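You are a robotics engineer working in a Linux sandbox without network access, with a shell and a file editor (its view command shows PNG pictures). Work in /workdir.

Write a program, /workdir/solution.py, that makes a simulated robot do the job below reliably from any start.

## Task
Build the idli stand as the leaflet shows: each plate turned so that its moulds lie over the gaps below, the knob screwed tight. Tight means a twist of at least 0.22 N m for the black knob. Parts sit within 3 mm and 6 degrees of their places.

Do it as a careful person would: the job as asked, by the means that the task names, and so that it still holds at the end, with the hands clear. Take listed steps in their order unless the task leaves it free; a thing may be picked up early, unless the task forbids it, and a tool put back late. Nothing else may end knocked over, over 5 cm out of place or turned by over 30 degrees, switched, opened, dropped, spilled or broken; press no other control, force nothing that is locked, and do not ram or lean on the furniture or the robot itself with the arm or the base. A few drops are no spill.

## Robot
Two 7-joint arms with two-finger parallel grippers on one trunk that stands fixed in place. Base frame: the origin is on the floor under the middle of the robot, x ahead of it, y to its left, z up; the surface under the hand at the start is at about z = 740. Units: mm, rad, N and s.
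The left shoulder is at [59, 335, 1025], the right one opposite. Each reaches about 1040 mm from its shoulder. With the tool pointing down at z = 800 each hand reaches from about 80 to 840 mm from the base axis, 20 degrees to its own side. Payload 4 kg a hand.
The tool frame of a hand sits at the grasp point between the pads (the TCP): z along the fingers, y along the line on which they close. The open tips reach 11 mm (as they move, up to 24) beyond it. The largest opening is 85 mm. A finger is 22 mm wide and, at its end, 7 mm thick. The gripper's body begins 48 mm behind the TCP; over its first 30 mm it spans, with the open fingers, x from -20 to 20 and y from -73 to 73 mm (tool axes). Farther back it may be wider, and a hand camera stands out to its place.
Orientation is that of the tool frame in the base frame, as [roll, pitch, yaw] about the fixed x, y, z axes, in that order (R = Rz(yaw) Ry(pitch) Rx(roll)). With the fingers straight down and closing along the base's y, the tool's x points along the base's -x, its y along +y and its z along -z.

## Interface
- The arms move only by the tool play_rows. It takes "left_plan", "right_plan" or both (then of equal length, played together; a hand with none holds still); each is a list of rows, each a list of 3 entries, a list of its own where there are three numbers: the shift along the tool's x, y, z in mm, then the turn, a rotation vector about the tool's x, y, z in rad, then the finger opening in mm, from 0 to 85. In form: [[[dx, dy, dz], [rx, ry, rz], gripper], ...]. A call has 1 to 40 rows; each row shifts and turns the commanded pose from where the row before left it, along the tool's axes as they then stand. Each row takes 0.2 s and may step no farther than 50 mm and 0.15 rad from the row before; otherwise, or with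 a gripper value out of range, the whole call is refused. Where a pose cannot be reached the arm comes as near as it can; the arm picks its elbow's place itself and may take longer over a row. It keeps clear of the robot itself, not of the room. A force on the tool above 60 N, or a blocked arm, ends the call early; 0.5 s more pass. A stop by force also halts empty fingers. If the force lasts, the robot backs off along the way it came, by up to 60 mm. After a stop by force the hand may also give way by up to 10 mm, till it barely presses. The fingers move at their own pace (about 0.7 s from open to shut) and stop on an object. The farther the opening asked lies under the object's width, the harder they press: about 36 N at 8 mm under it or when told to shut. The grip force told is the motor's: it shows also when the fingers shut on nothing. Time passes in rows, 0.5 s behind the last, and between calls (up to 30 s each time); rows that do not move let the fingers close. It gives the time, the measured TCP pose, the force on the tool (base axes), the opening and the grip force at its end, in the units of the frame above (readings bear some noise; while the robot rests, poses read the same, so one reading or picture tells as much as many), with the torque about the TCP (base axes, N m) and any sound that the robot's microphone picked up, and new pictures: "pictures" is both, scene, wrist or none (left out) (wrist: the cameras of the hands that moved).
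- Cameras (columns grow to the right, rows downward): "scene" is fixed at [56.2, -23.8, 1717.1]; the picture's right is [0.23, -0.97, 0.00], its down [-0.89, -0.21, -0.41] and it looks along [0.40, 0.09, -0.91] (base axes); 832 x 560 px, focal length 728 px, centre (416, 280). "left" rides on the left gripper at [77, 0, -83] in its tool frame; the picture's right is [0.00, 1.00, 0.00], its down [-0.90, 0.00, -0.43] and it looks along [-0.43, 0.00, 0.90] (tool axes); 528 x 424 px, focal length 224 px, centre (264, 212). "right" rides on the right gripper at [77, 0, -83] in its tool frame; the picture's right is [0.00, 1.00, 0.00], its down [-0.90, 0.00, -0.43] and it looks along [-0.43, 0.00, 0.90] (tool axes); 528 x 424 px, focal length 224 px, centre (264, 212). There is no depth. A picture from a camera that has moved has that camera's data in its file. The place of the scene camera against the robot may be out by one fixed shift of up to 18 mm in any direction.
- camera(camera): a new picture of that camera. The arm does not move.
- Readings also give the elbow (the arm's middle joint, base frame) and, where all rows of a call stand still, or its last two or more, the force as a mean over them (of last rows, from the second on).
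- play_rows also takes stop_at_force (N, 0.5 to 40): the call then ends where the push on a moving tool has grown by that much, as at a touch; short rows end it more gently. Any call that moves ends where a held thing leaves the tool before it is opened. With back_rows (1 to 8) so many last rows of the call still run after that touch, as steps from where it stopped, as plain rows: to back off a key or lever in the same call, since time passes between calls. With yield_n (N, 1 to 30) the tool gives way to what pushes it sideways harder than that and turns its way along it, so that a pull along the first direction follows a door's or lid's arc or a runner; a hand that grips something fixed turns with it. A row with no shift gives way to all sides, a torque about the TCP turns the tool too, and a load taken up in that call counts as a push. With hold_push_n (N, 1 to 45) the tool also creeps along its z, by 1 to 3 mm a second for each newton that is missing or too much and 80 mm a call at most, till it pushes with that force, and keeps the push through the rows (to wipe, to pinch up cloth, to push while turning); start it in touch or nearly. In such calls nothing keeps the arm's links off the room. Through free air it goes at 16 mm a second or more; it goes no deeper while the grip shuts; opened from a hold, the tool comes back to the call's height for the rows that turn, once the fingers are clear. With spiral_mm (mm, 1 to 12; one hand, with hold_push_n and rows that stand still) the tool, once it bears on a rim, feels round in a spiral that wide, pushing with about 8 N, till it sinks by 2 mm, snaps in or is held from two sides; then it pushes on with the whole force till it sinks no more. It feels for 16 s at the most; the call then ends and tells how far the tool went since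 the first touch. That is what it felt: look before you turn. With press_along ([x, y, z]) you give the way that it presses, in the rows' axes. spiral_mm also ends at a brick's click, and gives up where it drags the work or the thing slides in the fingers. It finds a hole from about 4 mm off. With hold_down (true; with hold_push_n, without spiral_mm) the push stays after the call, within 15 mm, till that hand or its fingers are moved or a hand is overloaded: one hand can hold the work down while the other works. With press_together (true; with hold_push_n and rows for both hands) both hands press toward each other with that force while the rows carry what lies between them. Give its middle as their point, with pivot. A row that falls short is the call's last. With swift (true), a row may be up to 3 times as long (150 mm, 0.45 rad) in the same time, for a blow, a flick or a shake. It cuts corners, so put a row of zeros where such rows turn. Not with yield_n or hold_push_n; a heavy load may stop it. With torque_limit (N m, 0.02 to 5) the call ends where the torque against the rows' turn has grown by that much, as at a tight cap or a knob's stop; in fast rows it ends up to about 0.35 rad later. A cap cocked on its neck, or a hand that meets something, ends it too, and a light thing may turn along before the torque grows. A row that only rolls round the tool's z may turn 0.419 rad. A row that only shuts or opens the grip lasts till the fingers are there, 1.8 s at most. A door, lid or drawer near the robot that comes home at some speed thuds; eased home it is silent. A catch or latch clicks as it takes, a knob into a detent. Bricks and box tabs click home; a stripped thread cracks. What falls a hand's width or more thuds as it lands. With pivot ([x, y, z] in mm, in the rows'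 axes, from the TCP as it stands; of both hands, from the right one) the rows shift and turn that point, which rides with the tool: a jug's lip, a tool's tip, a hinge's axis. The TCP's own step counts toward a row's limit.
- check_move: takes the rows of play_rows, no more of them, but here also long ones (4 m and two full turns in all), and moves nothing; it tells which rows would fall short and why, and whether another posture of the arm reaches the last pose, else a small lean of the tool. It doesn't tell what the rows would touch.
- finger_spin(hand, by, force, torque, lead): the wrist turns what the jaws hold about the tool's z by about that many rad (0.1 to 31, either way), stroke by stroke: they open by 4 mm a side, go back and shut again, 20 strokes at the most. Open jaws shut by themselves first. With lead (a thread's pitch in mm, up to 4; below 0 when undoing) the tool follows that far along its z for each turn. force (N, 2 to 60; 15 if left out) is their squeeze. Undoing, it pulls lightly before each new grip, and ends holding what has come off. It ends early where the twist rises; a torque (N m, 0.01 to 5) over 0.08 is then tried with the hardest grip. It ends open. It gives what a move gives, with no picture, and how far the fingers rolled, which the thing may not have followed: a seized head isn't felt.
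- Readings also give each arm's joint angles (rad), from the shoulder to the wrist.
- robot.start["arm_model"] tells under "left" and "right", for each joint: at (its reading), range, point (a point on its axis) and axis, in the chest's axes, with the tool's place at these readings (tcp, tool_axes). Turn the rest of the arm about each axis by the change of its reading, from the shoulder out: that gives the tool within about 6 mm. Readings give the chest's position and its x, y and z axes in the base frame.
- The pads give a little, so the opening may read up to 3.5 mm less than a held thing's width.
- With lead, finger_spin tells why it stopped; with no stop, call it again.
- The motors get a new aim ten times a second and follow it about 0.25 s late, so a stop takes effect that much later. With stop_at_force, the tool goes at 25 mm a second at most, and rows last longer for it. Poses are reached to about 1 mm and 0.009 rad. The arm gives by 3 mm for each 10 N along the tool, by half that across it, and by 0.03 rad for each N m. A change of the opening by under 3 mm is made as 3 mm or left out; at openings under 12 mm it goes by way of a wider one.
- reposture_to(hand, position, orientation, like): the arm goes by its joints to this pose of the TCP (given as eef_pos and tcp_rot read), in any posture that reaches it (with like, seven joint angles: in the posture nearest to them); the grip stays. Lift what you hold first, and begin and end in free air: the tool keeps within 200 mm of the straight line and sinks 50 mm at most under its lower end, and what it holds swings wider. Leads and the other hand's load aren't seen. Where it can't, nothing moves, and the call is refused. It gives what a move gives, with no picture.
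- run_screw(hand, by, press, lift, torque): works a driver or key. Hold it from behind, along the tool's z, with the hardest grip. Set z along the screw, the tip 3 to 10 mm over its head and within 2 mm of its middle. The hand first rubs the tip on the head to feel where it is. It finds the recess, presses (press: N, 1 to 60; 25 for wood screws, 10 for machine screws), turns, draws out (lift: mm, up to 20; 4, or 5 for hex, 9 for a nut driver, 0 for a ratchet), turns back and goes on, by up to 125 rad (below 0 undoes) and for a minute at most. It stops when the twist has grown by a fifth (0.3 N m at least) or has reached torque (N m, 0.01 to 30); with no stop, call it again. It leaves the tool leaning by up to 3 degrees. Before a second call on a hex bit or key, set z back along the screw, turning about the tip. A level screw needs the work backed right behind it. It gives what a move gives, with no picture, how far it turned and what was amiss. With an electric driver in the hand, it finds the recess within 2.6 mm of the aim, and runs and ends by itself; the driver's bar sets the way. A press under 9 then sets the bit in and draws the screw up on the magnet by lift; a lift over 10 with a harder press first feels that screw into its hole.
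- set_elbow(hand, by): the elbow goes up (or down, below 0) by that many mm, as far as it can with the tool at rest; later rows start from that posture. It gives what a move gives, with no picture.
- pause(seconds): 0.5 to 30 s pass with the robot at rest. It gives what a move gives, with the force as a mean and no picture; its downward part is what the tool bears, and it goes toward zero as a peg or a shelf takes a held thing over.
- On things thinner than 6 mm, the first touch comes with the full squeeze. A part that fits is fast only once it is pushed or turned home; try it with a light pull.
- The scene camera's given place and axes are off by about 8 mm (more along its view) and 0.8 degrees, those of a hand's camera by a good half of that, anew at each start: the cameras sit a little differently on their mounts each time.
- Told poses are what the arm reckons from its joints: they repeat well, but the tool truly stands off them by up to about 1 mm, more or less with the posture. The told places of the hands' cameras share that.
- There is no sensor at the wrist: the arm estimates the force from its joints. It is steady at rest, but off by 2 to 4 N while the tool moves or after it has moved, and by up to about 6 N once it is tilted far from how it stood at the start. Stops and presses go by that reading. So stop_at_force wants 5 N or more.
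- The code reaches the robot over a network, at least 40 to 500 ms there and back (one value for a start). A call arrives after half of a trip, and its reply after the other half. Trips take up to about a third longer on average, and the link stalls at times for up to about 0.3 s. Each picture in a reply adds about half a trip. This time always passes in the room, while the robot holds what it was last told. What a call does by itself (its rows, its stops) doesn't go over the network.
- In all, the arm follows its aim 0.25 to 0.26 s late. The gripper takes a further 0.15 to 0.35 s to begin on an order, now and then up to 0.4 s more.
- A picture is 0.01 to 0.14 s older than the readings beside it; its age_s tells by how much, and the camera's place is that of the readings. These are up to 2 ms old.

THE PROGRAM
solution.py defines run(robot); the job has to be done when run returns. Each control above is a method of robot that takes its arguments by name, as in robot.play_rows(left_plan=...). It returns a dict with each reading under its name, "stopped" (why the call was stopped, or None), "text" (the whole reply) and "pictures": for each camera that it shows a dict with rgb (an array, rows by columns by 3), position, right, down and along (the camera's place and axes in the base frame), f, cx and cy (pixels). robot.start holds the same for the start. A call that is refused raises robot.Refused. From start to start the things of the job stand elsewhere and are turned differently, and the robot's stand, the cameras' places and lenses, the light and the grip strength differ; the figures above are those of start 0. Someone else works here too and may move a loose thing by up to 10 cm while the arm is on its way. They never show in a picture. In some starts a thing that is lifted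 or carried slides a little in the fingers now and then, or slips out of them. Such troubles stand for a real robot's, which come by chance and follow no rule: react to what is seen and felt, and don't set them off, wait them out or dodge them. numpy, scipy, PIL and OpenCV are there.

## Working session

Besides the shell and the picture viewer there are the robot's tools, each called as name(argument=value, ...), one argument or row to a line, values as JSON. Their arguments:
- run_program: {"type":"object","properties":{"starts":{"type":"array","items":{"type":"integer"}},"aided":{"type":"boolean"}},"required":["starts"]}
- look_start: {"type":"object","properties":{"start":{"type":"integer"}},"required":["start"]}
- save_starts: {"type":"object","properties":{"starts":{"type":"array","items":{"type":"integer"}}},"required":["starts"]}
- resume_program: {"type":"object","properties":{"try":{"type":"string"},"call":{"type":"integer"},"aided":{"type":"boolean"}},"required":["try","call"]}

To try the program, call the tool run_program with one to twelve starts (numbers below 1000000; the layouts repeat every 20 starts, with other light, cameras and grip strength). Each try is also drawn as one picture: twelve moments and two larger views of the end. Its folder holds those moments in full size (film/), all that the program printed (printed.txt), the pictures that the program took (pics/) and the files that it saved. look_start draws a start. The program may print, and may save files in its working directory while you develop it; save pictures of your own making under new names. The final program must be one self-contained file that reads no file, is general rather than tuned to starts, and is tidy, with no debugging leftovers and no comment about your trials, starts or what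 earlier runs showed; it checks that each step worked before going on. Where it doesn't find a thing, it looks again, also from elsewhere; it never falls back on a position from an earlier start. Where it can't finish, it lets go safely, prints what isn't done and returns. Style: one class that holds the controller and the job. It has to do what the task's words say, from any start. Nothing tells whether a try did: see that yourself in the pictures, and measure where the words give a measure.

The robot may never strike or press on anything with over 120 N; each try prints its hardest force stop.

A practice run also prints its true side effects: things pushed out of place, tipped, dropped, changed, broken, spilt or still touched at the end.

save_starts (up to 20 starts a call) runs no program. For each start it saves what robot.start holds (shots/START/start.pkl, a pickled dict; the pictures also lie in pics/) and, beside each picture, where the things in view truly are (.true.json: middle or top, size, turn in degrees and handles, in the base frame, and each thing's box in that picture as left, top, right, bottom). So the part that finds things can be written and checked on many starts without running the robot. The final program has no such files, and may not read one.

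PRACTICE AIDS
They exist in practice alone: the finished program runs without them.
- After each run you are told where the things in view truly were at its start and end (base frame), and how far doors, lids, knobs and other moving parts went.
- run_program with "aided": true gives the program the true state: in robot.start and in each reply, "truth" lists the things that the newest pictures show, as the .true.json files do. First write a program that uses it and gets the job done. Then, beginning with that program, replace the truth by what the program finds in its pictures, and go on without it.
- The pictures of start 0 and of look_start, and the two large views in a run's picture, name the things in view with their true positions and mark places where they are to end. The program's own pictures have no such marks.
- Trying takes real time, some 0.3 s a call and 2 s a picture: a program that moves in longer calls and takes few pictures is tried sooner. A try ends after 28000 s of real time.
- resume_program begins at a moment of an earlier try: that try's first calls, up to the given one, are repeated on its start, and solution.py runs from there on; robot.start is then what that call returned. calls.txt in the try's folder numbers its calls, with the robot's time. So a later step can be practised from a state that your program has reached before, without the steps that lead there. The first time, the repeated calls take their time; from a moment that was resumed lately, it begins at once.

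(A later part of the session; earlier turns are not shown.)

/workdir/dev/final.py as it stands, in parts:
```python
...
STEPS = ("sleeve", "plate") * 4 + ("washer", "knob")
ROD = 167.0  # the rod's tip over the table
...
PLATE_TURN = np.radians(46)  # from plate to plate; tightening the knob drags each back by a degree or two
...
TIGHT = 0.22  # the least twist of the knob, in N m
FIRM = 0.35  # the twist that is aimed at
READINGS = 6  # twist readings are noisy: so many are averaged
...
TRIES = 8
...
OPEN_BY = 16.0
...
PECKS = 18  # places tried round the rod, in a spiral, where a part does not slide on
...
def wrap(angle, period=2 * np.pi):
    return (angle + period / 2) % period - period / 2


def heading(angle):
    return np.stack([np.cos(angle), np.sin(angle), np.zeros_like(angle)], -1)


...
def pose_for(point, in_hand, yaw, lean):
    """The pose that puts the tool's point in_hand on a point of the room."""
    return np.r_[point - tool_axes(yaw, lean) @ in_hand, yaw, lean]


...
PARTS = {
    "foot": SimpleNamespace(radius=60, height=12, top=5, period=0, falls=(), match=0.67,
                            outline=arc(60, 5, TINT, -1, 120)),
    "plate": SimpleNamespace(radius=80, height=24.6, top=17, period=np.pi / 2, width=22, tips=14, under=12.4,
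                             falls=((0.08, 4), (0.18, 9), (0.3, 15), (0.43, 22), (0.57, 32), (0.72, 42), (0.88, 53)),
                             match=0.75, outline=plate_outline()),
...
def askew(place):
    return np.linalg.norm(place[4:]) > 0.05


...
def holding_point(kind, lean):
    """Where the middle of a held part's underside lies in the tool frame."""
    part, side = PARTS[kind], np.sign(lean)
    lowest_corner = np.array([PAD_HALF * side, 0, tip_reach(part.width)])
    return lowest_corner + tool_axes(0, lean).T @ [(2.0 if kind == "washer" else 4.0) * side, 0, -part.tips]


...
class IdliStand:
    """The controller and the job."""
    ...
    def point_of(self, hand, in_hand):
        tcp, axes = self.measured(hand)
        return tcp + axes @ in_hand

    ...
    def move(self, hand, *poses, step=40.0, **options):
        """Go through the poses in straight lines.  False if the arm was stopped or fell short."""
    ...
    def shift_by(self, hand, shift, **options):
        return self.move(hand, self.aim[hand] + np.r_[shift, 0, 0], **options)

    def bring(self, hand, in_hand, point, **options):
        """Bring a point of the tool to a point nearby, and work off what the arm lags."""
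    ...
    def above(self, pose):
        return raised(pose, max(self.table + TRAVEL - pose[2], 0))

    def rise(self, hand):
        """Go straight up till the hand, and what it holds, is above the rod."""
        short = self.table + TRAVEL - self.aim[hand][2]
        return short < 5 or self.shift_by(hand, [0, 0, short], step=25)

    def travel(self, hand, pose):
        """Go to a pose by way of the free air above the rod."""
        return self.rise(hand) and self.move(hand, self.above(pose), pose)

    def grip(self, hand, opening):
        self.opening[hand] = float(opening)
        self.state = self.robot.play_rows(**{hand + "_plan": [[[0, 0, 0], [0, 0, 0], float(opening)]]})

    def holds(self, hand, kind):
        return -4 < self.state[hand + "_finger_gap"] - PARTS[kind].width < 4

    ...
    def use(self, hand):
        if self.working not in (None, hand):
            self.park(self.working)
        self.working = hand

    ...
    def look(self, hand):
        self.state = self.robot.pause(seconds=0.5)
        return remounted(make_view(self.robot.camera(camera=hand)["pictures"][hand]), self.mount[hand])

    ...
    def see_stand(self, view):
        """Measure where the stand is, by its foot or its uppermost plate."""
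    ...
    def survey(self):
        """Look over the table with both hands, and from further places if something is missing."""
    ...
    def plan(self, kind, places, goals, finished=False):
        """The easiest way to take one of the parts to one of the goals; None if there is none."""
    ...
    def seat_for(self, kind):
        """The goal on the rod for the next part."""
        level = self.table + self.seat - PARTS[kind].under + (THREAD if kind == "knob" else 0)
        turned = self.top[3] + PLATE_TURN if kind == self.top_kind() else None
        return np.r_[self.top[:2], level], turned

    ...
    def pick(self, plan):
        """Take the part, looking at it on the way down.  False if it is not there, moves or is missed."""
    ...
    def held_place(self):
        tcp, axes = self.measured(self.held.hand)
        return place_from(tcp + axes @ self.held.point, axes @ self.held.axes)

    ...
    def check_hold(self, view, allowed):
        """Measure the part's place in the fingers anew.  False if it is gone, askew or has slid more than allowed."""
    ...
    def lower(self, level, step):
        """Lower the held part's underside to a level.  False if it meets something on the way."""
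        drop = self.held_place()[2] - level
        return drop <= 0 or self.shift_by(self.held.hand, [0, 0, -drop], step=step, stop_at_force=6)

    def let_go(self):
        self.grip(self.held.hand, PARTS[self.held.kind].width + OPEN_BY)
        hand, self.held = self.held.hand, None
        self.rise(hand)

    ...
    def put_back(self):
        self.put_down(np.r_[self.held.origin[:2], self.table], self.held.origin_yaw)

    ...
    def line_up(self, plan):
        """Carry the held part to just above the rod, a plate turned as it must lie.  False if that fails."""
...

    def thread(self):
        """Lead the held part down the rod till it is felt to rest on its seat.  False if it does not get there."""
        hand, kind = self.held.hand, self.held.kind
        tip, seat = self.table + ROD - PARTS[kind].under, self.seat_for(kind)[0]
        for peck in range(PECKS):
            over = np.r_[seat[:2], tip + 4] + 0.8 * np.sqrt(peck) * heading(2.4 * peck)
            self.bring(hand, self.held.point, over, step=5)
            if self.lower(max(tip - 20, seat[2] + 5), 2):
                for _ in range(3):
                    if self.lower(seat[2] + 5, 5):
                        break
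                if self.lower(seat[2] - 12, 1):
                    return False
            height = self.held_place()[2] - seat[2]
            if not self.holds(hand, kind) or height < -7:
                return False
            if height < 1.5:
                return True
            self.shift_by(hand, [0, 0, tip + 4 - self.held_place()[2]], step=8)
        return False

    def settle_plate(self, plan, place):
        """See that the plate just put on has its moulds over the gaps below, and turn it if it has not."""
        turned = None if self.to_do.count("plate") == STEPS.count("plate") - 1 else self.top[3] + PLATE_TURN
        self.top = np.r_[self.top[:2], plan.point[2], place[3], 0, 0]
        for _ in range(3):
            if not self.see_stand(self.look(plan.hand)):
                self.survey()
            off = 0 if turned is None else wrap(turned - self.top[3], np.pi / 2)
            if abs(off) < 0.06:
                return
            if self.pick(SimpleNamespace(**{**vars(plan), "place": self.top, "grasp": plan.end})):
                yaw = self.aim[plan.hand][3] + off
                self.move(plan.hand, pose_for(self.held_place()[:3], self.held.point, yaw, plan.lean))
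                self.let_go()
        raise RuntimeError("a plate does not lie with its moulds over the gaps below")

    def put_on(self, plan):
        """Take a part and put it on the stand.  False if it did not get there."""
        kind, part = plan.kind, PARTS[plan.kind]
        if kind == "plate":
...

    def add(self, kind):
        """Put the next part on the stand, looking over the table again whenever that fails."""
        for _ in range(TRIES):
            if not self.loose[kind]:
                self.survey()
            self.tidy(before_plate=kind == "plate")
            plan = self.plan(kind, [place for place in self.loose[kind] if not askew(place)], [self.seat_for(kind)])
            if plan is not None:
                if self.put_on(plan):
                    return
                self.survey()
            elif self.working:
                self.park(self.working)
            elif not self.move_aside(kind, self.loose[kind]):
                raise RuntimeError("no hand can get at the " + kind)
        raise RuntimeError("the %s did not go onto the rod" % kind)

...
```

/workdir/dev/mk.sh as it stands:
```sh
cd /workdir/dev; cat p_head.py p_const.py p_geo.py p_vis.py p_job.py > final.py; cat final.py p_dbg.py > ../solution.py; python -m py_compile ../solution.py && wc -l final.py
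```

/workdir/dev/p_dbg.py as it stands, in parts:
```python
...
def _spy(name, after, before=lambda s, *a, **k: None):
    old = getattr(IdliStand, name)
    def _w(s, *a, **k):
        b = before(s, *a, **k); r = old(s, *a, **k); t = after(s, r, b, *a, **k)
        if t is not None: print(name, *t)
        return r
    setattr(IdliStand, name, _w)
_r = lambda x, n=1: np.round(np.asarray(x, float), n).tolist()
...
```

```bash
cd /workdir/dev; grep -v -E "turn_knob|check_hold True" ../runs/023_start3/notes.txt | cut -c1-260 | head -20;  grep -v -E "turn_knob|check_hold True" ../runs/023_start39/notes.txt | cut -c1-260 | sed -n 18,32p; cat x_drop.py; cat lg.py
```

```text
32 read_table False True [471.0, 94.0] {'plate': [[358.0, -137.0], [379.0, 325.0], [596.0, 277.0], [584.0, -145.0]], 'knob': [[351.0, -11.0]], 'washer': [[356.0, 93.0]], 'sleeve': [[279.0, 105.0], [288.0, 48.0], [362.0, 39.0], [592.0, 92.0]]}
53 calibrate right 741.2 [2.06071, -1.37264, 9.4247, -0.00149, -0.00439, -0.0015]
75 calibrate left 741.1 [2.82974, 4.13878, 2.97905, 0.00347, -0.0024, 0.00012]
90 read_table False True [475.0, 97.0] {'plate': [[356.0, -137.0], [383.0, 326.0], [599.0, 278.0], [582.0, -145.0]], 'knob': [[350.0, -10.0]], 'washer': [[360.0, 95.0]], 'sleeve': [[282.0, 107.0], [291.0, 51.0], [365.0, 42.0], [594.0, 95.0]]}
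105 pick True sleeve left [594.0, 95.0] 0.61 [1.08, 0.61] 1.2 25.1 [596.358, 94.929, 740.017, -0.729, 0.0, 0.0]
108 put_down False [596.0, 95.0, 741.0]
122 read_table False True [475.0, 97.0] {'plate': [[356.0, -137.0], [383.0, 326.0], [599.0, 278.0], [582.0, -145.0]], 'knob': [[350.0, -10.0]], 'washer': [[360.0, 95.0]], 'sleeve': [[282.0, 107.0], [291.0, 50.0], [366.0, 41.0], [594.0, 93.0]]}
137 pick True sleeve left [594.0, 93.0] 0.61 [1.08, 0.61] 1.2 24.9 [594.912, 92.279, 740.211, -1.119, 0.0, 0.0]
148 thread True sleeve -0.9 pecks 0
158 pick False washer right [360.0, 95.0] 0.0 [-1.6, 0.0] -1.8 21.9 
173 read_table False True [475.0, 97.0] {'plate': [[356.0, -137.0], [383.0, 326.0], [599.0, 278.0], [582.0, -145.0]], 'knob': [[350.0, -11.0]], 'washer': [[382.0, 190.0]], 'sleeve': [[282.0, 107.0], [291.0, 51.0], [366.0, 42.0]]}
191 pick True plate left [599.0, 278.0] 0.61 [1.28, 0.61] 1.2 24.0 [599.639, 277.903, 741.088, 0.102, 0.003, -0.001]
204 thread True plate -0.4 pecks 0
208 settle_plate 0.0
221 pick True sleeve left [366.0, 42.0] 0.61 [1.34, 0.61] 1.2 7.8 [366.578, 41.995, 740.144, 0.894, 0.0, 0.0]
235 thread True sleeve -0.9 pecks 1
253 pick True plate left [582.0, -145.0] 0.5 [0.12, 0.5] 0.43 30.0 [581.728, -145.097, 740.573, 0.517, 0.002, -0.001]
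256 check_hold False plate [-0.9, -0.0, -6.8] [0.001, 0.021]
261 put_down True [582.0, -145.0, 741.0]
275 read_table False True [473.0, 94.0] {'plate': [[356.0, -137.0], [383.0, 326.0], [583.0, -145.0]], 'knob': [[350.0, -10.0]], 'washer': [[382.0, 190.0]], 'sleeve': [[282.0, 107.0], [291.0, 50.0]]}
257 pick True plate right [334.0, -197.0] 0.5 [-1.56, 0.5] -0.4 30.0 [333.847, -197.152, 741.385, -0.384, 0.0, -0.001]
269 thread True plate 0.3 pecks 0
273 settle_plate 1.1
286 pick True sleeve right [267.0, 183.0] 0.5 [0.48, 0.5] -0.0 5.1 [265.143, 184.808, 740.922, -1.466, 0.0, 0.0]
299 thread True sleeve 0.3 pecks 0
319 pick True plate left [523.0, 213.0] 0.0 [1.21, 0.0] 1.19 30.0 [523.579, 212.845, 739.922, 0.028, -0.0, 0.002]
322 put_down False [524.0, 213.0, 741.0]
336 read_table False True [457.0, 3.0] {'plate': [[330.0, 270.0], [526.0, 211.0]], 'knob': [[282.0, 45.0]], 'washer': [[266.0, -47.0]], 'sleeve': [[575.0, 99.0]]}
354 pick True plate left [526.0, 211.0] 0.0 [1.2, 0.0] 1.2 30.0 [526.448, 211.36, 739.807, 0.024, 0.001, 0.002]
367 thread True plate -1.2 pecks 0
371 settle_plate 1.0
384 pick True sleeve left [575.0, 99.0] 0.0 [1.6, 0.0] 1.8 10.0 [575.32, 98.984, 739.961, -0.136, 0.0, 0.0]
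395 thread True sleeve -0.7 pecks 0
413 pick True plate left [330.0, 270.0] 0.35 [2.11, 0.35] 1.21 30.0 [330.193, 270.836, 739.883, 0.147, 0.001, -0.001]
424 thread True plate -0.7 pecks 0

# ---- practice harness: lets parts fall on their way to see how they land
def _build(self):
    rng = np.random.default_rng(int(abs(self.state['left_eef_pos'][0]) * 10))
    for hand in HANDS: self.park(hand)
    self.survey()
    self.table = np.mean([self.calibrate(hand) for hand in HANDS[::-1]])
    self.survey()
    n = int(rng.integers(0, 3))
    for _ in range(2 * n + 1):
        self.add(self.to_do[0])
    for kind in ['knob', 'washer'] + ['sleeve'] * (3 - n) + ['plate']:
        plan = self.plan(kind, self.loose[kind], [(np.r_[self.top[:2], self.table + ROD], None)])
        if plan is None or not self.pick(plan): continue
        self.rise(plan.hand)
        a = self.aim[plan.hand]; b = pose_for(np.r_[self.top[:2], self.table + ROD + 25], self.held.point, plan.end, plan.lean)
        share = rng.uniform(0.45, 0.9) if kind == 'plate' else rng.uniform(0, 0.8)
        self.move(plan.hand, a + share * (b - a))
        at = self.held_place()[:3]
        self.let_go(); self.robot.pause(seconds=2)
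        self.look(plan.hand)
        print('drop', kind, n, at.round(), self.top[:2].round())
    for spots in SURVEY_SPOTS:
        for hand in HANDS:
            self.use(hand); self.opening[hand] = 85.0
            for x, y, yaw in spots:
                self.travel(hand, np.array([x, SIDE[hand] * y, self.table + 310, SIDE[hand] * yaw, 0])); self.look(hand)
    print('mounts', {h: m.tolist() for h, m in self.mount.items()}, self.table)
IdliStand.build = _build
import sys; from u import *
np.set_printoptions(suppress=True,linewidth=220,precision=1)
def dump(run,a,b,names=None):
    last="right"
    L=load(run)
    for i in range(a,min(b,len(L))):
        n,k,r,fr=L[i]
        if n=='camera':
            T=r.get('truth') or []
            T=T if isinstance(T,list) else T.get('things',[])
            print(i,'cam','/'.join(fr[1:]),[(t['name'][:9],t['centre'],t.get('yaw'),t.get('tilt')) for t in T if names and any(x in t['name'] for x in names)]); continue
        h='left' if 'left_plan' in k or k.get('hand')=='left' else 'right' if 'right_plan' in k or k.get('hand')=='right' else last
        last=h; o={x:v for x,v in k.items() if x in('stop_at_force','torque_limit')}
        print(i,round(r['clock']),n[:5],h[0],'/'.join(fr[-3:]),len(k.get(h+'_plan',[])),np.array(r[h+'_eef_pos']),np.array(r[h+'_ft_force']),'T%.2f'%r[h+'_ft_torque'][2],r[h+'_finger_gap'],r[h+'_grasp_force'],(r['stopped'] or '')[:50])
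if __name__=='__main__': 
    last='right'; dump(sys.argv[1],int(sys.argv[2]),int(sys.argv[3]),sys.argv[4:])
```

```bash
cd /workdir/dev; cp p_job.py old/p_job_023.py; python - <<'E'
s=open('p_job.py').read()
old=s[s.index('    def thread(self):'):s.index('    def add(self, kind):')]
new='''    def thread(self):
        """Lead the held part down the rod till it is felt to rest on its seat.  False if it does not get there."""
        hand, kind = self.held.hand, self.held.kind
        tip, seat = self.table + ROD - PARTS[kind].under, self.seat_for(kind)[0]
        for peck in range(PECKS):
            over = np.r_[seat[:2], tip + 4] + 0.8 * np.sqrt(peck) * heading(2.4 * peck)
            self.bring(hand, self.held.point, over, step=5)
            if self.lower(max(tip - 20, seat[2] + 5), 2):
                for _ in range(3):
                    if not self.holds(hand, kind) or self.lower(seat[2] + 5, 5):
                        break
                if not self.holds(hand, kind) or self.lower(seat[2] - 12, 1):
                    return False
            level = self.held_place()[2]
            if not self.holds(hand, kind) or level < seat[2] - 7:
                return False
            if level < min((seat[2] + tip) / 2, seat[2] + 12):
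                return True
            self.shift_by(hand, [0, 0, max(tip - level, 0) + 4], step=8)
            if not self.check_hold(self.look(hand), 10):
                return False
        return False

    def pick_on_rod(self, plan, place):
        return self.pick(SimpleNamespace(**{**vars(plan), "place": place, "grasp": plan.end}))

    def fell_onto_rod(self, plan):
        """Whether a part that has left the hand over the rod is found on its seat.  If so, it is held again."""
        seat = self.seat_for(plan.kind)[0]
        lost_at = self.point_of(plan.hand, holding_point(plan.kind, plan.lean))
        return np.linalg.norm((lost_at - seat)[:2]) < 30 and self.pick_on_rod(plan, np.r_[seat, 0, 0, 0])

    def settle_plate(self, plan, place):
        """See that the plate just put on has its moulds over the gaps below, and turn it if it has not."""
        turned = None if self.to_do.count("plate") == STEPS.count("plate") - 1 else self.top[3] + PLATE_TURN
        self.top = np.r_[self.top[:2], plan.point[2], place[3], 0, 0]
        for _ in range(4):
            if not self.see_stand(self.look(plan.hand)):
                self.survey()
            off = 0 if turned is None else wrap(turned - self.top[3], np.pi / 2)
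            if abs(off) < 0.05:
                return
            if self.pick_on_rod(plan, self.top):
                yaw = self.aim[plan.hand][3] + off
                self.move(plan.hand, pose_for(self.held_place()[:3], self.held.point, yaw, plan.lean))
                self.let_go()
            self.rise(plan.hand)
        raise RuntimeError("a plate does not lie with its moulds over the gaps below")

    def put_on(self, plan):
        """Take a part and put it on the stand.  False if it did not get there."""
        kind, part = plan.kind, PARTS[plan.kind]
        if kind == "plate":
            self.use(plan.hand)
            self.travel(plan.hand, self.above(plan.end))
            if not self.see_stand(self.look(plan.hand)):
                return False
        if not self.pick(plan):
            return False
        if not (self.line_up(plan) and self.thread()):
            self.put_back()
            if not self.fell_onto_rod(plan):
                return False
        place = self.held_place()
        self.let_go()
        self.to_do.pop(0)
        if kind != "knob":
            self.seat += part.height - part.under
        if kind == "plate":
            self.settle_plate(plan, place)
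        return True

'''
s=s.replace(old,new); open('p_job.py','w').write(s)
c=open('p_const.py').read().replace('FIRM = 0.35 ','FIRM = 0.45 '); open('p_const.py','w').write(c)
E
cat > x_rod.py <<'E'

# ---- practice harness: lets parts go over the rod, and turns a plate wrongly
_thread, _line_up = IdliStand.thread, IdliStand.line_up
def thread(self):
    if not hasattr(self, 'rng'): self.rng = np.random.default_rng(int(abs(self.robot.start['left_eef_pos'][0]) * 10)); self.did = set()
    hand, kind = self.held.hand, self.held.kind
    n = len(self.to_do)
    if n in self.did: return _thread(self)
    self.did.add(n)
    u = self.rng.uniform()
    if kind == 'plate' and u < 0.5:
        e = self.rng.uniform(-0.7, 0.7)
        self.move(hand, pose_for(self.held_place()[:3], self.held.point, self.aim[hand][3] + e, self.held.lean))
        print('X turn', round(e, 2))
    elif u < 0.85:
        tip, seat = self.table + ROD - PARTS[kind].under, self.seat_for(kind)[0]
        self.bring(hand, self.held.point, np.r_[seat[:2], tip + 4], step=5)
        if self.lower(self.rng.uniform(seat[2] + 3, max(tip - 6, seat[2] + 3)), 2):
            print('X drop', kind, round(self.held_place()[2] - seat[2]))
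            self.grip(hand, PARTS[kind].width + 8); self.robot.pause(seconds=1)
            self.rise(hand); self.grip(hand, 0)
            return False
        self.shift_by(hand, [0, 0, tip + 4 - self.held_place()[2]], step=8)
    return _thread(self)
IdliStand.thread = thread
_spy('fell_onto_rod', lambda s, r, b, p: (r, p.kind))
E
cat > x_fall.py <<'E'

# ---- practice harness: lets parts fall during their first lift
_lift = IdliStand.lift
def lift(self):
    if not hasattr(self, 'rng'): self.rng = np.random.default_rng(int(abs(self.robot.start['left_eef_pos'][0]) * 10)); self.did = 0
    hand, kind = self.held.hand, self.held.kind
    if self.did < 4 and not askew(self.held.origin) and self.rng.uniform() < (0.6 if kind == 'sleeve' else 0.3):
        self.did += 1
        away = (self.held.origin - self.top)[:2]
        out = 170 - np.linalg.norm(away)
        if kind == "plate" and out > 0:
            self.shift_by(hand, np.r_[away / np.linalg.norm(away), 0.6] * min(out, 50), step=10)
        up = self.rng.uniform(70, 200); tilt = self.rng.uniform(0.3, 0.6) if kind == 'sleeve' else self.rng.uniform(0, 0.15)
        self.shift_by(hand, [0, 0, up], step=25)
        self.move(hand, pose_for(self.held_place()[:3], self.held.point, self.aim[hand][3], self.aim[hand][4] - tilt))
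        print('X fall', kind, round(up), round(tilt, 2), _r(self.held_place()[:2], 0))
        self.grip(hand, PARTS[kind].width + 12); self.robot.pause(seconds=1); self.grip(hand, 0)
        return False
    return _lift(self)
IdliStand.lift = lift
E
sh mk.sh; cat final.py p_dbg.py x_rod.py > ../solution.py; python -c "import ast;ast.parse(open('/workdir/solution.py').read())"
```

```text
1189 final.py
```

run_program(
  starts=[1,2,4,5,6],
  aided=true,
)

```text
start 1: the program ran to its end; ended at 2837 s after 1503 calls; force stops 0; side effects: none; picture: runs/024_start1/film.png
truly, at the start (base frame, mm): idli stand foot middle [416.0, -2.0, 823.0], turned -83.0 degrees; spacer sleeve middle [306.0, 53.0, 751.0], turned 18.0 degrees; idli plate middle [327.0, 192.0, 752.0], turned 108.0 degrees; spacer sleeve middle [537.0, 85.0, 751.0], turned 164.0 degrees; idli plate middle [344.0, -240.0, 752.0], turned 162.0 degrees; spacer sleeve middle [624.0, 28.0, 751.0], turned 119.0 degrees; idli plate middle [556.0, 209.0, 752.0], turned 82.0 degrees; spacer sleeve middle [297.0, -56.0, 751.0], turned -173.0 degrees; idli plate middle [541.0, -217.0, 752.0], turned 123.0 degrees; red washer middle [557.0, -32.0, 742.0], turned 106.0 degrees; black knob middle [258.0, 21.0, 755.0], turned -99.0 degrees; chilli chutney middle [480.0, -431.0, 757.0], turned -65.0 degrees; leaflet middle [786.0, 25.0, 873.0], turned -94.0 degrees; samosa middle [400.0, -430.0, 757.0], turned 21.0 degrees; steel tray middle [395.0, -470.0, 745.0], turned 90.0 degrees; samosa middle [316.0, -430.0, 757.0], turned 7.0 degrees
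truly, at the end (base frame, mm): idli stand foot middle [401.0, 12.0, 823.0], turned -83.0 degrees; spacer sleeve middle [309.0, 53.0, 751.0], turned 5.0 degrees; idli plate middle [327.0, 192.0, 752.0], turned 108.0 degrees; spacer sleeve middle [537.0, 85.0, 751.0], turned 164.0 degrees; idli plate middle [344.0, -240.0, 752.0], turned 162.0 degrees; spacer sleeve middle [622.0, 30.0, 751.0], turned 119.0 degrees; idli plate middle [556.0, 209.0, 752.0], turned 82.0 degrees; spacer sleeve middle [401.0, 13.0, 763.0], turned -151.0 degrees; idli plate middle [541.0, -217.0, 752.0], turned 123.0 degrees; red washer middle [557.0, -32.0, 742.0], turned 106.0 degrees; black knob middle [258.0, 21.0, 755.0], turned -99.0 degrees; fennel cup middle [290.0, 490.0, 761.0], turned 170.0 degrees; samosa middle [391.0, -510.0, 757.0], turned -166.0 degrees; samosa middle [306.0, -510.0, 757.0], turned -180.0 degrees; samosa middle [400.0, -430.0, 757.0], turned 21.0 degrees; samosa middle [316.0, -430.0, 757.0], turned 7.0 degrees
1501 Not finished: the sleeve did not go onto the rod.  Still to do: sleeve, plate, sleeve, plate, sleeve, plate, sleeve, plate, washer, knob, tighten the knob.

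start 2: the program ran to its end; ended at 823 s after 560 calls; force stops 0; side effects: none; picture: runs/024_start2/film.png
truly, at the start (base frame, mm): idli stand foot middle [508.0, -45.0, 823.0], turned 90.0 degrees; spacer sleeve middle [312.0, -34.0, 751.0], turned -82.0 degrees; idli plate middle [383.0, 199.0, 752.0], turned -166.0 degrees; spacer sleeve middle [404.0, -117.0, 751.0], turned -31.0 degrees; idli plate middle [370.0, -251.0, 752.0], turned 93.0 degrees; spacer sleeve middle [514.0, 62.0, 751.0], turned 71.0 degrees; idli plate middle [598.0, 236.0, 752.0], turned 90.0 degrees; spacer sleeve middle [275.0, -81.0, 751.0], turned 160.0 degrees; idli plate middle [588.0, -276.0, 752.0], turned 122.0 degrees; red washer middle [455.0, 69.0, 742.0], turned 121.0 degrees; black knob middle [570.0, 78.0, 755.0], turned 143.0 degrees; chilli chutney middle [530.0, -481.0, 757.0], turned -65.0 degrees; samosa middle [450.0, -480.0, 757.0], turned 21.0 degrees; samosa middle [365.0, -481.0, 757.0], turned 7.0 degrees; steel tray middle [445.0, -520.0, 745.0], turned 90.0 degrees; mint chutney middle [530.0, -559.0, 757.0], turned -90.0 degrees
truly, at the end (base frame, mm): idli plate middle [509.0, -44.0, 808.0], turned 103.0 degrees; idli plate middle [510.0, -44.0, 877.0], turned 106.0 degrees; idli plate middle [509.0, -43.0, 774.0], turned 57.0 degrees; idli plate middle [509.0, -44.0, 842.0], turned 149.0 degrees; red washer middle [509.0, -45.0, 892.0], turned 119.0 degrees; black knob middle [509.0, -44.0, 915.0], turned 167.0 degrees; fennel cup middle [340.0, 440.0, 761.0], turned 170.0 degrees; turmeric cup middle [348.0, 532.0, 761.0], turned 130.0 degrees; samosa middle [365.0, -481.0, 757.0], turned 7.0 degrees; samosa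 middle [355.0, -560.0, 757.0], turned -180.0 degrees; samosa middle [450.0, -480.0, 757.0], turned 21.0 degrees; samosa middle [441.0, -560.0, 757.0], turned -166.0 degrees; steel tray middle [445.0, -520.0, 745.0], turned 90.0 degrees; mustard cup middle [340.0, 624.0, 761.0], turned 90.0 degrees; chilli chutney middle [530.0, -481.0, 757.0], turned -65.0 degrees; spice tin lid middle [515.0, 440.0, 756.0], turned 90.0 degrees
558 Not finished: the next knob is nowhere to be seen.  Still to do: knob, tighten the knob.

start 4: the program ran to its end; ended at 2406 s after 1432 calls; force stops 0; side effects: none; picture: runs/024_start4/film.png
truly, at the start (base frame, mm): idli stand foot middle [441.0, 17.0, 823.0], turned 88.0 degrees; spacer sleeve middle [294.0, 43.0, 751.0], turned 48.0 degrees; idli plate middle [319.0, 229.0, 752.0], turned -2.0 degrees; spacer sleeve middle [582.0, -17.0, 751.0], turned -72.0 degrees; idli plate middle [344.0, -213.0, 752.0], turned 164.0 degrees; spacer sleeve middle [336.0, 115.0, 751.0], turned 171.0 degrees; idli plate middle [530.0, 207.0, 752.0], turned 84.0 degrees; spacer sleeve middle [384.0, 110.0, 751.0], turned 104.0 degrees; idli plate middle [540.0, -186.0, 752.0], turned 138.0 degrees; red washer middle [239.0, 36.0, 742.0], turned -161.0 degrees; black knob middle [315.0, -43.0, 755.0], turned -66.0 degrees; leaflet middle [778.0, -57.0, 873.0], turned -91.0 degrees; chilli chutney middle [480.0, -431.0, 757.0], turned -65.0 degrees; samosa middle [400.0, -430.0, 757.0], turned 21.0 degrees; steel tray middle [395.0, -470.0, 745.0], turned 90.0 degrees; samosa middle [315.0, -431.0, 757.0], turned 7.0 degrees
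truly, at the end (base frame, mm): idli stand foot middle [426.0, 18.0, 823.0], turned 88.0 degrees; spacer sleeve middle [295.0, 41.0, 751.0], turned 39.0 degrees; idli plate middle [319.0, 229.0, 752.0], turned -2.0 degrees; spacer sleeve middle [580.0, -14.0, 751.0], turned -82.0 degrees; idli plate middle [344.0, -213.0, 752.0], turned 164.0 degrees; spacer sleeve middle [336.0, 115.0, 751.0], turned 171.0 degrees; idli plate middle [530.0, 207.0, 752.0], turned 84.0 degrees; spacer sleeve middle [427.0, 18.0, 763.0], turned 68.0 degrees; idli plate middle [540.0, -186.0, 752.0], turned 138.0 degrees; red washer middle [239.0, 36.0, 742.0], turned -161.0 degrees; black knob middle [315.0, -43.0, 755.0], turned -66.0 degrees; fennel cup middle [290.0, 490.0, 761.0], turned 170.0 degrees; samosa middle [391.0, -510.0, 757.0], turned -166.0 degrees; samosa middle [305.0, -510.0, 757.0], turned -180.0 degrees; samosa middle [400.0, -430.0, 757.0], turned 21.0 degrees; samosa middle [315.0, -431.0, 757.0], turned 7.0 degrees
1430 Not finished: the sleeve did not go onto the rod.  Still to do: sleeve, plate, sleeve, plate, sleeve, plate, sleeve, plate, washer, knob, tighten the knob.

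start 5: the program ran to its end; ended at 802 s after 584 calls; force stops 0; side effects: none; picture: runs/024_start5/film.png
truly, at the start (base frame, mm): idli stand foot middle [557.0, 25.0, 823.0], turned -170.0 degrees; spacer sleeve middle [251.0, 29.0, 751.0], turned 50.0 degrees; idli plate middle [333.0, 205.0, 752.0], turned 115.0 degrees; spacer sleeve middle [278.0, -26.0, 751.0], turned -4.0 degrees; idli plate middle [357.0, -192.0, 752.0], turned 147.0 degrees; spacer sleeve middle [449.0, 27.0, 751.0], turned -78.0 degrees; idli plate middle [556.0, 211.0, 752.0], turned 75.0 degrees; spacer sleeve middle [403.0, -6.0, 751.0], turned -58.0 degrees; idli plate middle [540.0, -231.0, 752.0], turned 121.0 degrees; red washer middle [330.0, 47.0, 742.0], turned 101.0 degrees; black knob middle [323.0, -25.0, 755.0], turned -171.0 degrees; spice tin lid middle [465.0, 490.0, 756.0], turned 90.0 degrees; chilli chutney middle [480.0, -431.0, 757.0], turned -65.0 degrees; leaflet middle [783.0, 26.0, 873.0], turned -86.0 degrees; samosa middle [400.0, -430.0, 757.0], turned 21.0 degrees; fennel cup middle [290.0, 490.0, 761.0], turned 170.0 degrees
truly, at the end (base frame, mm): idli plate middle [558.0, 26.0, 842.0], turned 125.0 degrees; idli plate middle [557.0, 25.0, 877.0], turned 171.0 degrees; idli plate middle [559.0, 26.0, 774.0], turned 33.0 degrees; idli plate middle [558.0, 26.0, 808.0], turned 169.0 degrees; red washer middle [558.0, 26.0, 892.0], turned 94.0 degrees; black knob middle [558.0, 26.0, 915.0], turned -175.0 degrees; samosa middle [391.0, -510.0, 757.0], turned -166.0 degrees; fennel cup middle [290.0, 490.0, 761.0], turned 170.0 degrees; samosa middle [305.0, -510.0, 757.0], turned -180.0 degrees; samosa middle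 [400.0, -430.0, 757.0], turned 21.0 degrees; samosa middle [315.0, -431.0, 757.0], turned 7.0 degrees; steel tray middle [395.0, -470.0, 745.0], turned 90.0 degrees; mint chutney middle [480.0, -509.0, 757.0], turned -90.0 degrees; turmeric cup middle [298.0, 582.0, 761.0], turned 130.0 degrees; chilli chutney middle [480.0, -431.0, 757.0], turned -65.0 degrees; spice tin lid middle [465.0, 490.0, 756.0], turned 90.0 degrees
582 Not finished: the next knob is nowhere to be seen.  Still to do: knob, tighten the knob.

start 6: the program ran to its end; ended at 2718 s after 1466 calls; force stops 0; side effects: none; picture: runs/024_start6/film.png
truly, at the start (base frame, mm): idli stand foot middle [537.0, 108.0, 823.0], turned 178.0 degrees; spacer sleeve middle [321.0, 120.0, 751.0], turned 163.0 degrees; idli plate middle [340.0, 300.0, 752.0], turned 110.0 degrees; spacer sleeve middle [430.0, 28.0, 751.0], turned 63.0 degrees; idli plate middle [339.0, -111.0, 752.0], turned 154.0 degrees; spacer sleeve middle [223.0, 104.0, 751.0], turned 54.0 degrees; idli plate middle [556.0, 292.0, 752.0], turned 74.0 degrees; spacer sleeve middle [369.0, 141.0, 751.0], turned 175.0 degrees; idli plate middle [540.0, -146.0, 752.0], turned 116.0 degrees; red washer middle [375.0, 33.0, 742.0], turned -56.0 degrees; black knob middle [295.0, 69.0, 755.0], turned -154.0 degrees; chilli chutney middle [480.0, -331.0, 757.0], turned -65.0 degrees; samosa middle [400.0, -330.0, 757.0], turned 21.0 degrees; leaflet middle [793.0, 121.0, 873.0], turned -83.0 degrees; samosa middle [315.0, -331.0, 757.0], turned 7.0 degrees; steel tray middle [395.0, -370.0, 745.0], turned 90.0 degrees
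truly, at the end (base frame, mm): idli stand foot middle [517.0, 103.0, 823.0], turned 179.0 degrees; spacer sleeve middle [321.0, 120.0, 751.0], turned 163.0 degrees; idli plate middle [340.0, 300.0, 752.0], turned 110.0 degrees; spacer sleeve middle [517.0, 104.0, 763.0], turned 91.0 degrees; idli plate middle [339.0, -111.0, 752.0], turned 154.0 degrees; spacer sleeve middle [223.0, 104.0, 751.0], turned 54.0 degrees; idli plate middle [556.0, 292.0, 752.0], turned 74.0 degrees; spacer sleeve middle [373.0, 147.0, 751.0], turned 171.0 degrees; idli plate middle [540.0, -146.0, 752.0], turned 116.0 degrees; red washer middle [375.0, 33.0, 742.0], turned -56.0 degrees; black knob middle [295.0, 69.0, 755.0], turned -154.0 degrees; samosa middle [391.0, -410.0, 757.0], turned -166.0 degrees; samosa middle [305.0, -410.0, 757.0], turned -180.0 degrees; fennel cup middle [290.0, 590.0, 761.0], turned 170.0 degrees; mint chutney middle [480.0, -409.0, 757.0], turned -90.0 degrees; steel tray middle [395.0, -370.0, 745.0], turned 90.0 degrees
1464 Not finished: the sleeve did not go onto the rod.  Still to do: sleeve, plate, sleeve, plate, sleeve, plate, sleeve, plate, washer, knob, tighten the knob.
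```

```bash
cd /workdir/dev; for s in 1 2 5 4 6; do echo == $s; grep -v -E "turn_knob|check_hold True|read_table|calibrate" ../runs/024_start$s/notes.txt | cut -c1-150 | head -$([ $s = 2 -o $s = 5 ] && echo 60 || echo 9); done
```

```text
== 1
103 pick True sleeve right [299.0, -55.0] 0.61 [-1.34, 0.61] -0.6 23.0 [297.655, -55.53, 739.691, 0.168, 0.0, 0.0]
114 X drop sleeve 64
119 put_down False [298.0, -56.0, 741.0]
122 pick False sleeve right [417.0, -1.0] 0.61 [-0.6, 0.61] -0.6 23.0 
122 fell_onto_rod False sleeve
173 pick True sleeve left [625.0, 28.0] 0.61 [0.56, 0.61] 0.6 22.9 [625.825, 28.608, 739.942, 0.469, 0.0, 0.0]
304 thread False sleeve 158.8 pecks 38
310 put_down True [626.0, 29.0, 741.0]
310 fell_onto_rod False sleeve
== 2
105 pick True sleeve right [514.0, 63.0] 0.61 [-0.3, 0.61] -0.6 18.6 [513.517, 61.383, 739.611, -0.856, 0.0, 0.0]
117 X drop sleeve 63
122 put_down False [514.0, 61.0, 741.0]
135 pick True sleeve right [507.0, -45.0] 0.61 [-0.6, 0.61] -0.6 18.6 [507.732, -45.611, 752.073, -0.571, 0.0, 0.0]
135 fell_onto_rod True sleeve
152 pick True knob left [571.0, 78.0] 0.0 [0.04, 0.0] 0.0 30.0 [570.997, 79.731, 739.655, 0.95, 0.0, 0.0]
158 put_down True [340.0, 30.0, 741.0]
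174 pick True plate left [598.0, 236.0] 0.61 [1.18, 0.61] 0.6 30.0 [597.903, 236.968, 740.282, -0.004, 0.001, -0.002]
184 X drop plate 69
189 put_down False [598.0, 237.0, 741.0]
204 pick True plate left [508.0, -44.0] 0.61 [0.6, 0.61] 0.6 30.0 [508.984, -43.516, 761.549, -0.578, 0.003, 0.001]
204 fell_onto_rod True plate
208 settle_plate 0.0
221 pick True sleeve left [403.0, -117.0] 0.61 [0.3, 0.61] 0.6 11.4 [404.387, -115.613, 739.44, -0.42, 0.0, 0.0]
232 thread True sleeve -0.8 pecks 0
250 pick True plate left [383.0, 199.0] 0.5 [2.21, 0.5] 0.62 30.0 [383.309, 200.045, 739.971, 0.241, 0.002, -0.002]
259 X drop plate 65
264 put_down False [383.0, 200.0, 741.0]
277 pick True plate left [509.0, -44.0] 0.5 [0.62, 0.5] 0.62 30.0 [508.573, -42.766, 795.748, 0.229, -0.001, -0.002]
277 fell_onto_rod True plate
281 settle_plate 1.3
294 pick True sleeve left [313.0, -33.0] 0.5 [1.08, 0.5] 0.6 18.8 [311.907, -33.07, 739.908, -1.087, 0.0, 0.0]
303 X drop sleeve 47
308 put_down False [312.0, -33.0, 741.0]
321 pick True sleeve left [509.0, -43.0] 0.5 [0.6, 0.5] 0.6 18.8 [508.736, -43.595, 820.43, -0.097, 0.0, 0.0]
321 fell_onto_rod True sleeve
341 pick True plate right [587.0, -276.0] 0.0 [-0.62, 0.0] -0.15 30.0 [586.771, -277.499, 739.832, 0.557, 0.001, 0.002]
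354 thread True plate -0.6 pecks 0
358 settle_plate 1.0
373 pick True sleeve left [274.0, -81.0] 0.0 [0.56, 0.0] 0.6 13.3 [274.293, -80.18, 739.825, 1.339, 0.0, 0.0]
384 thread True sleeve -0.5 pecks 0
402 pick True plate left [370.0, -251.0] 0.35 [-0.34, 0.35] -0.13 30.0 [370.359, -250.188, 740.147, 0.055, -0.002, -0.0]
413 thread True plate -0.4 pecks 0
417 settle_plate 0.8
423 pick False washer left [456.0, 69.0] 0.0 [2.12, 0.0] 1.8 6.7 
451 pick True washer right [456.0, 69.0] 0.35 [-1.08, 0.35] -1.2 21.8 [454.739, 67.598, 739.002, -0.809, 0.0, 0.0]
461 X drop washer 7
466 put_down False [455.0, 68.0, 741.0]
479 pick True washer right [509.0, -45.0] 0.35 [-1.2, 0.35] -1.2 21.8 [508.101, -46.28, 888.632, -0.34, 0.0, 0.0]
479 fell_onto_rod True washer
494 pick True knob right [340.0, 29.0] 0.0 [-1.84, 0.0] -1.8 30.0 [339.506, 28.599, 740.03, -0.224, 0.0, 0.0]
504 X drop knob 3
509 put_down False [340.0, 29.0, 741.0]
523 pick False knob right [509.0, -45.0] 0.0 [-1.8, 0.0] -1.8 30.0 
523 fell_onto_rod False knob
558 Not finished: the next knob is nowhere to be seen.  Still to do: knob, tighten the knob.
== 5
104 pick True sleeve right [450.0, 27.0] 0.61 [-0.82, 0.61] -0.6 16.6 [448.525, 26.519, 740.02, 1.269, 0.0, 0.0]
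115 X drop sleeve 39
120 put_down False [449.0, 27.0, 741.0]
133 pick True sleeve right [557.0, 25.0] 0.61 [-0.6, 0.61] -0.6 16.6 [558.085, 24.004, 752.308, 0.205, 0.0, 0.0]
133 fell_onto_rod True sleeve
152 pick True plate right [556.0, 211.0] 0.61 [0.13, 0.61] -0.6 29.2 [555.635, 209.617, 740.698, -0.261, 0.001, -0.001]
162 X drop plate 15
167 put_down False [556.0, 210.0, 741.0]
180 pick True plate right [557.0, 25.0] 0.61 [-0.6, 0.61] -0.6 29.2 [557.756, 25.599, 761.816, 0.575, 0.001, -0.001]
180 fell_onto_rod True plate
184 settle_plate 0.0
199 pick True sleeve right [252.0, 29.0] 0.61 [-0.3, 0.61] -0.6 22.9 [251.863, 27.818, 740.263, -0.656, 0.0, 0.0]
210 thread True sleeve -1.2 pecks 0
228 pick True plate right [539.0, -231.0] 0.5 [-1.43, 0.5] -0.58 30.0 [538.759, -231.618, 740.7, 0.53, -0.003, 0.001]
236 X turn 0.08
240 thread True plate -0.6 pecks 0
257 pick True plate right [558.0, 26.0] 0.5 [-0.58, 0.5] -0.58 30.0 [557.744, 26.276, 796.292, 1.453, 0.0, -0.001]
262 settle_plate 1.0
277 pick True sleeve right [403.0, -7.0] 0.5 [-0.56, 0.5] -0.6 15.3 [402.874, -7.832, 740.161, -0.559, 0.0, 0.0]
306 thread True sleeve -1.0 pecks 2
324 pick True plate right [333.0, 206.0] 0.0 [-0.74, 0.0] -0.57 30.0 [332.045, 204.531, 740.676, 0.431, -0.001, 0.002]
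332 X turn 0.09
337 thread True plate -1.0 pecks 0
354 pick True plate right [558.0, 26.0] 0.0 [-0.57, 0.0] -0.57 30.0 [557.722, 25.786, 830.501, 0.7, 0.003, 0.004]
359 settle_plate 0.8
372 pick True sleeve right [279.0, -26.0] 0.0 [-0.04, 0.0] -0.0 16.0 [278.852, -26.961, 740.563, 0.522, 0.0, 0.0]
381 X drop sleeve 5
386 put_down False [279.0, -27.0, 741.0]
401 pick True sleeve right [558.0, 25.0] 0.0 [-0.0, 0.0] -0.0 16.0 [556.435, 25.162, 855.904, -0.806, 0.0, 0.0]
401 fell_onto_rod True sleeve
423 pick True plate left [357.0, -193.0] 0.0 [1.39, 0.0] 1.8 30.0 [356.051, -191.877, 740.354, -0.574, 0.004, 0.005]
431 X turn -0.25
435 thread True plate -0.9 pecks 0
452 pick True plate left [557.0, 26.0] 0.0 [1.8, 0.0] 1.8 30.0 [557.854, 26.278, 864.415, -0.408, 0.002, 0.011]
457 settle_plate 1.2
471 pick True washer left [330.0, 48.0] 0.0 [1.86, 0.0] 1.8 30.0 [329.428, 47.802, 740.231, 1.312, 0.0, 0.0]
481 X drop washer 8
486 put_down False [329.0, 48.0, 741.0]
501 pick True washer left [557.0, 26.0] 0.0 [1.8, 0.0] 1.8 30.0 [557.78, 26.908, 888.542, -1.126, 0.0, 0.0]
501 fell_onto_rod True washer
516 pick True knob left [323.0, -25.0] 0.0 [1.73, 0.0] 1.8 30.0 [322.92, -24.217, 740.145, 0.254, 0.0, 0.0]
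526 X drop knob 3
531 put_down False [323.0, -24.0, 741.0]
547 pick False knob left [557.0, 26.0] 0.0 [1.8, 0.0] 1.8 30.0 
547 fell_onto_rod False knob
582 Not finished: the next knob is nowhere to be seen.  Still to do: knob, tighten the knob.
== 4
103 pick True sleeve right [386.0, 110.0] 0.61 [-0.04, 0.61] -0.6 10.2 [385.095, 110.432, 740.339, 0.57, 0.0, 0.0]
112 X drop sleeve 121
117 put_down False [385.0, 110.0, 741.0]
120 pick False sleeve right [441.0, 18.0] 0.61 [-0.6, 0.61] -0.6 10.2 
120 fell_onto_rod False sleeve
169 pick True sleeve right [582.0, -16.0] 0.61 [-0.82, 0.61] -0.6 30.0 [581.889, -17.892, 740.279, -1.122, 0.0, 0.0]
287 thread False sleeve 158.9 pecks 29
293 put_down True [582.0, -18.0, 741.0]
293 fell_onto_rod False sleeve
== 6
103 pick True sleeve right [429.0, 28.0] 0.61 [-0.82, 0.61] -0.6 13.5 [429.375, 26.617, 740.596, 1.355, 0.0, 0.0]
115 X drop sleeve 63
120 put_down False [429.0, 27.0, 741.0]
123 pick False sleeve right [537.0, 107.0] 0.61 [-0.6, 0.61] -0.6 13.5 
123 fell_onto_rod False sleeve
173 pick True sleeve right [369.0, 141.0] 0.61 [-0.04, 0.61] -0.6 8.1 [369.592, 141.213, 740.628, 1.052, 0.0, 0.0]
307 thread False sleeve 159.0 pecks 35
313 put_down True [370.0, 141.0, 741.0]
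313 fell_onto_rod False sleeve
```

```bash
cd /workdir/dev; python - <<'E'
s=open('p_job.py').read()
old=s[s.index('    def pick_on_rod(self'):s.index('    def add(self, kind):')]
new='''    def fell_onto_rod(self, plan):
        """Whether a part that has left the hand over the rod is felt on its seat."""
        hand, hold, seat = plan.hand, holding_point(plan.kind, plan.lean), self.seat_for(plan.kind)[0]
        if np.linalg.norm((self.point_of(hand, hold) - seat)[:2]) > 30:
            return False
        pose, there = pose_for(seat + [0, 0, 2], hold, plan.end[3], plan.lean), False
        if self.travel(hand, self.above(pose)) and self.move(hand, pose, step=6, stop_at_force=10):
            self.grip(hand, 0)
            there = self.holds(hand, plan.kind)
            self.grip(hand, PARTS[plan.kind].width + OPEN_BY)
        self.rise(hand)
        return there

    def settle_plate(self, plan):
        """See that the plate just put on has its moulds over the gaps below, and turn it if it has not."""
        turned = None if self.to_do.count("plate") == STEPS.count("plate") - 1 else self.top[3] + PLATE_TURN
        self.top = np.r_[self.top[:2], plan.point[2], plan.place[3] + plan.end[3] - plan.grasp[3], 0, 0]
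        for _ in range(TRIES):
            if not self.see_stand(self.look(plan.hand)):
                self.survey()
            off = 0 if turned is None else wrap(turned - self.top[3], np.pi / 2)
            if abs(off) < 0.05:
                return
            if self.pick(SimpleNamespace(**{**vars(plan), "place": self.top, "grasp": plan.end})):
                yaw = self.aim[plan.hand][3] + off
                self.move(plan.hand, pose_for(self.held_place()[:3], self.held.point, yaw, plan.lean))
                self.let_go()
            self.rise(plan.hand)
        raise RuntimeError("a plate does not lie with its moulds over the gaps below")

    def put_on(self, plan):
        """Take a part and put it on the stand.  False if it did not get there."""
        kind, part = plan.kind, PARTS[plan.kind]
        if kind == "plate":
            self.use(plan.hand)
            self.travel(plan.hand, self.above(plan.end))
            if not self.see_stand(self.look(plan.hand)):
                return False
        if not self.pick(plan):
            return False
        if self.line_up(plan) and self.thread():
            self.let_go()
        else:
            self.put_back()
            if not self.fell_onto_rod(plan):
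                return False
        self.to_do.pop(0)
        if kind != "knob":
            self.seat += part.height - part.under
        if kind == "plate":
            self.settle_plate(plan)
        return True

'''
s=s.replace(old,new); open('p_job.py','w').write(s)
E
sed -i 's/e = self.rng.uniform(-0.7, 0.7)/e = self.rng.choice([-1, 1]) * self.rng.uniform(0.3, 0.75)/' x_rod.py
sh mk.sh; cat final.py p_dbg.py x_rod.py > ../solution.py; python lg.py 024_start2 417 452 washer | cut -c1-200 | head -12
```

```text
1193 final.py
417 cam add/put_on/settle_plate/look [('red washe', [455.0, 69.0, 742.0], 121.0, 0)]
418 627 play_ l pick/travel/move 22 [455.   69.7 872.5] [-1.4  1.3  1.7] T-0.07 41.9 0.0 
419 628 pause l put_on/pick/look 0 [455.2  69.5 873.3] [-1.5  0.9  1.6] T-0.07 41.9 0.2 
420 cam add/put_on/pick/look [('red washe', [455.0, 69.0, 742.0], 121.0, 0)]
421 630 play_ l put_on/pick/move 4 [454.7  68.7 779.8] [-1.4  1.7  3. ] T-0.08 41.9 0.1 
422 631 pause l put_on/pick/look 0 [454.7  69.1 779.8] [-1.7  2.4  2.4] T-0.08 41.9 0.0 
423 cam add/put_on/pick/look [('red washe', [455.0, 69.0, 742.0], 121.0, 0)]
424 634 play_ l rise/shift_by/move 8 [454.3  68.8 972.5] [ 0.5 -0.2 -0.9] T-0.04 85.2 0.0 
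425 638 play_ l overview/travel/move 18 [ 368.5  169.4 1050.5] [1.  0.4 0. ] T-0.10 85.2 0.0 
426 639 pause l survey/overview/look 0 [ 368.7  169.2 1050.4] [0.9 0.5 0.1] T-0.10 85.2 0.1 
427 cam add/survey/overview/look [('red washe', [455.0, 69.0, 742.0], 121.0, 0)]
428 642 play_ l overview/travel/move 6 [ 558.5  169.6 1049.9] [0.3 1.2 0.8] T-0.03 85.2 0.0 
```

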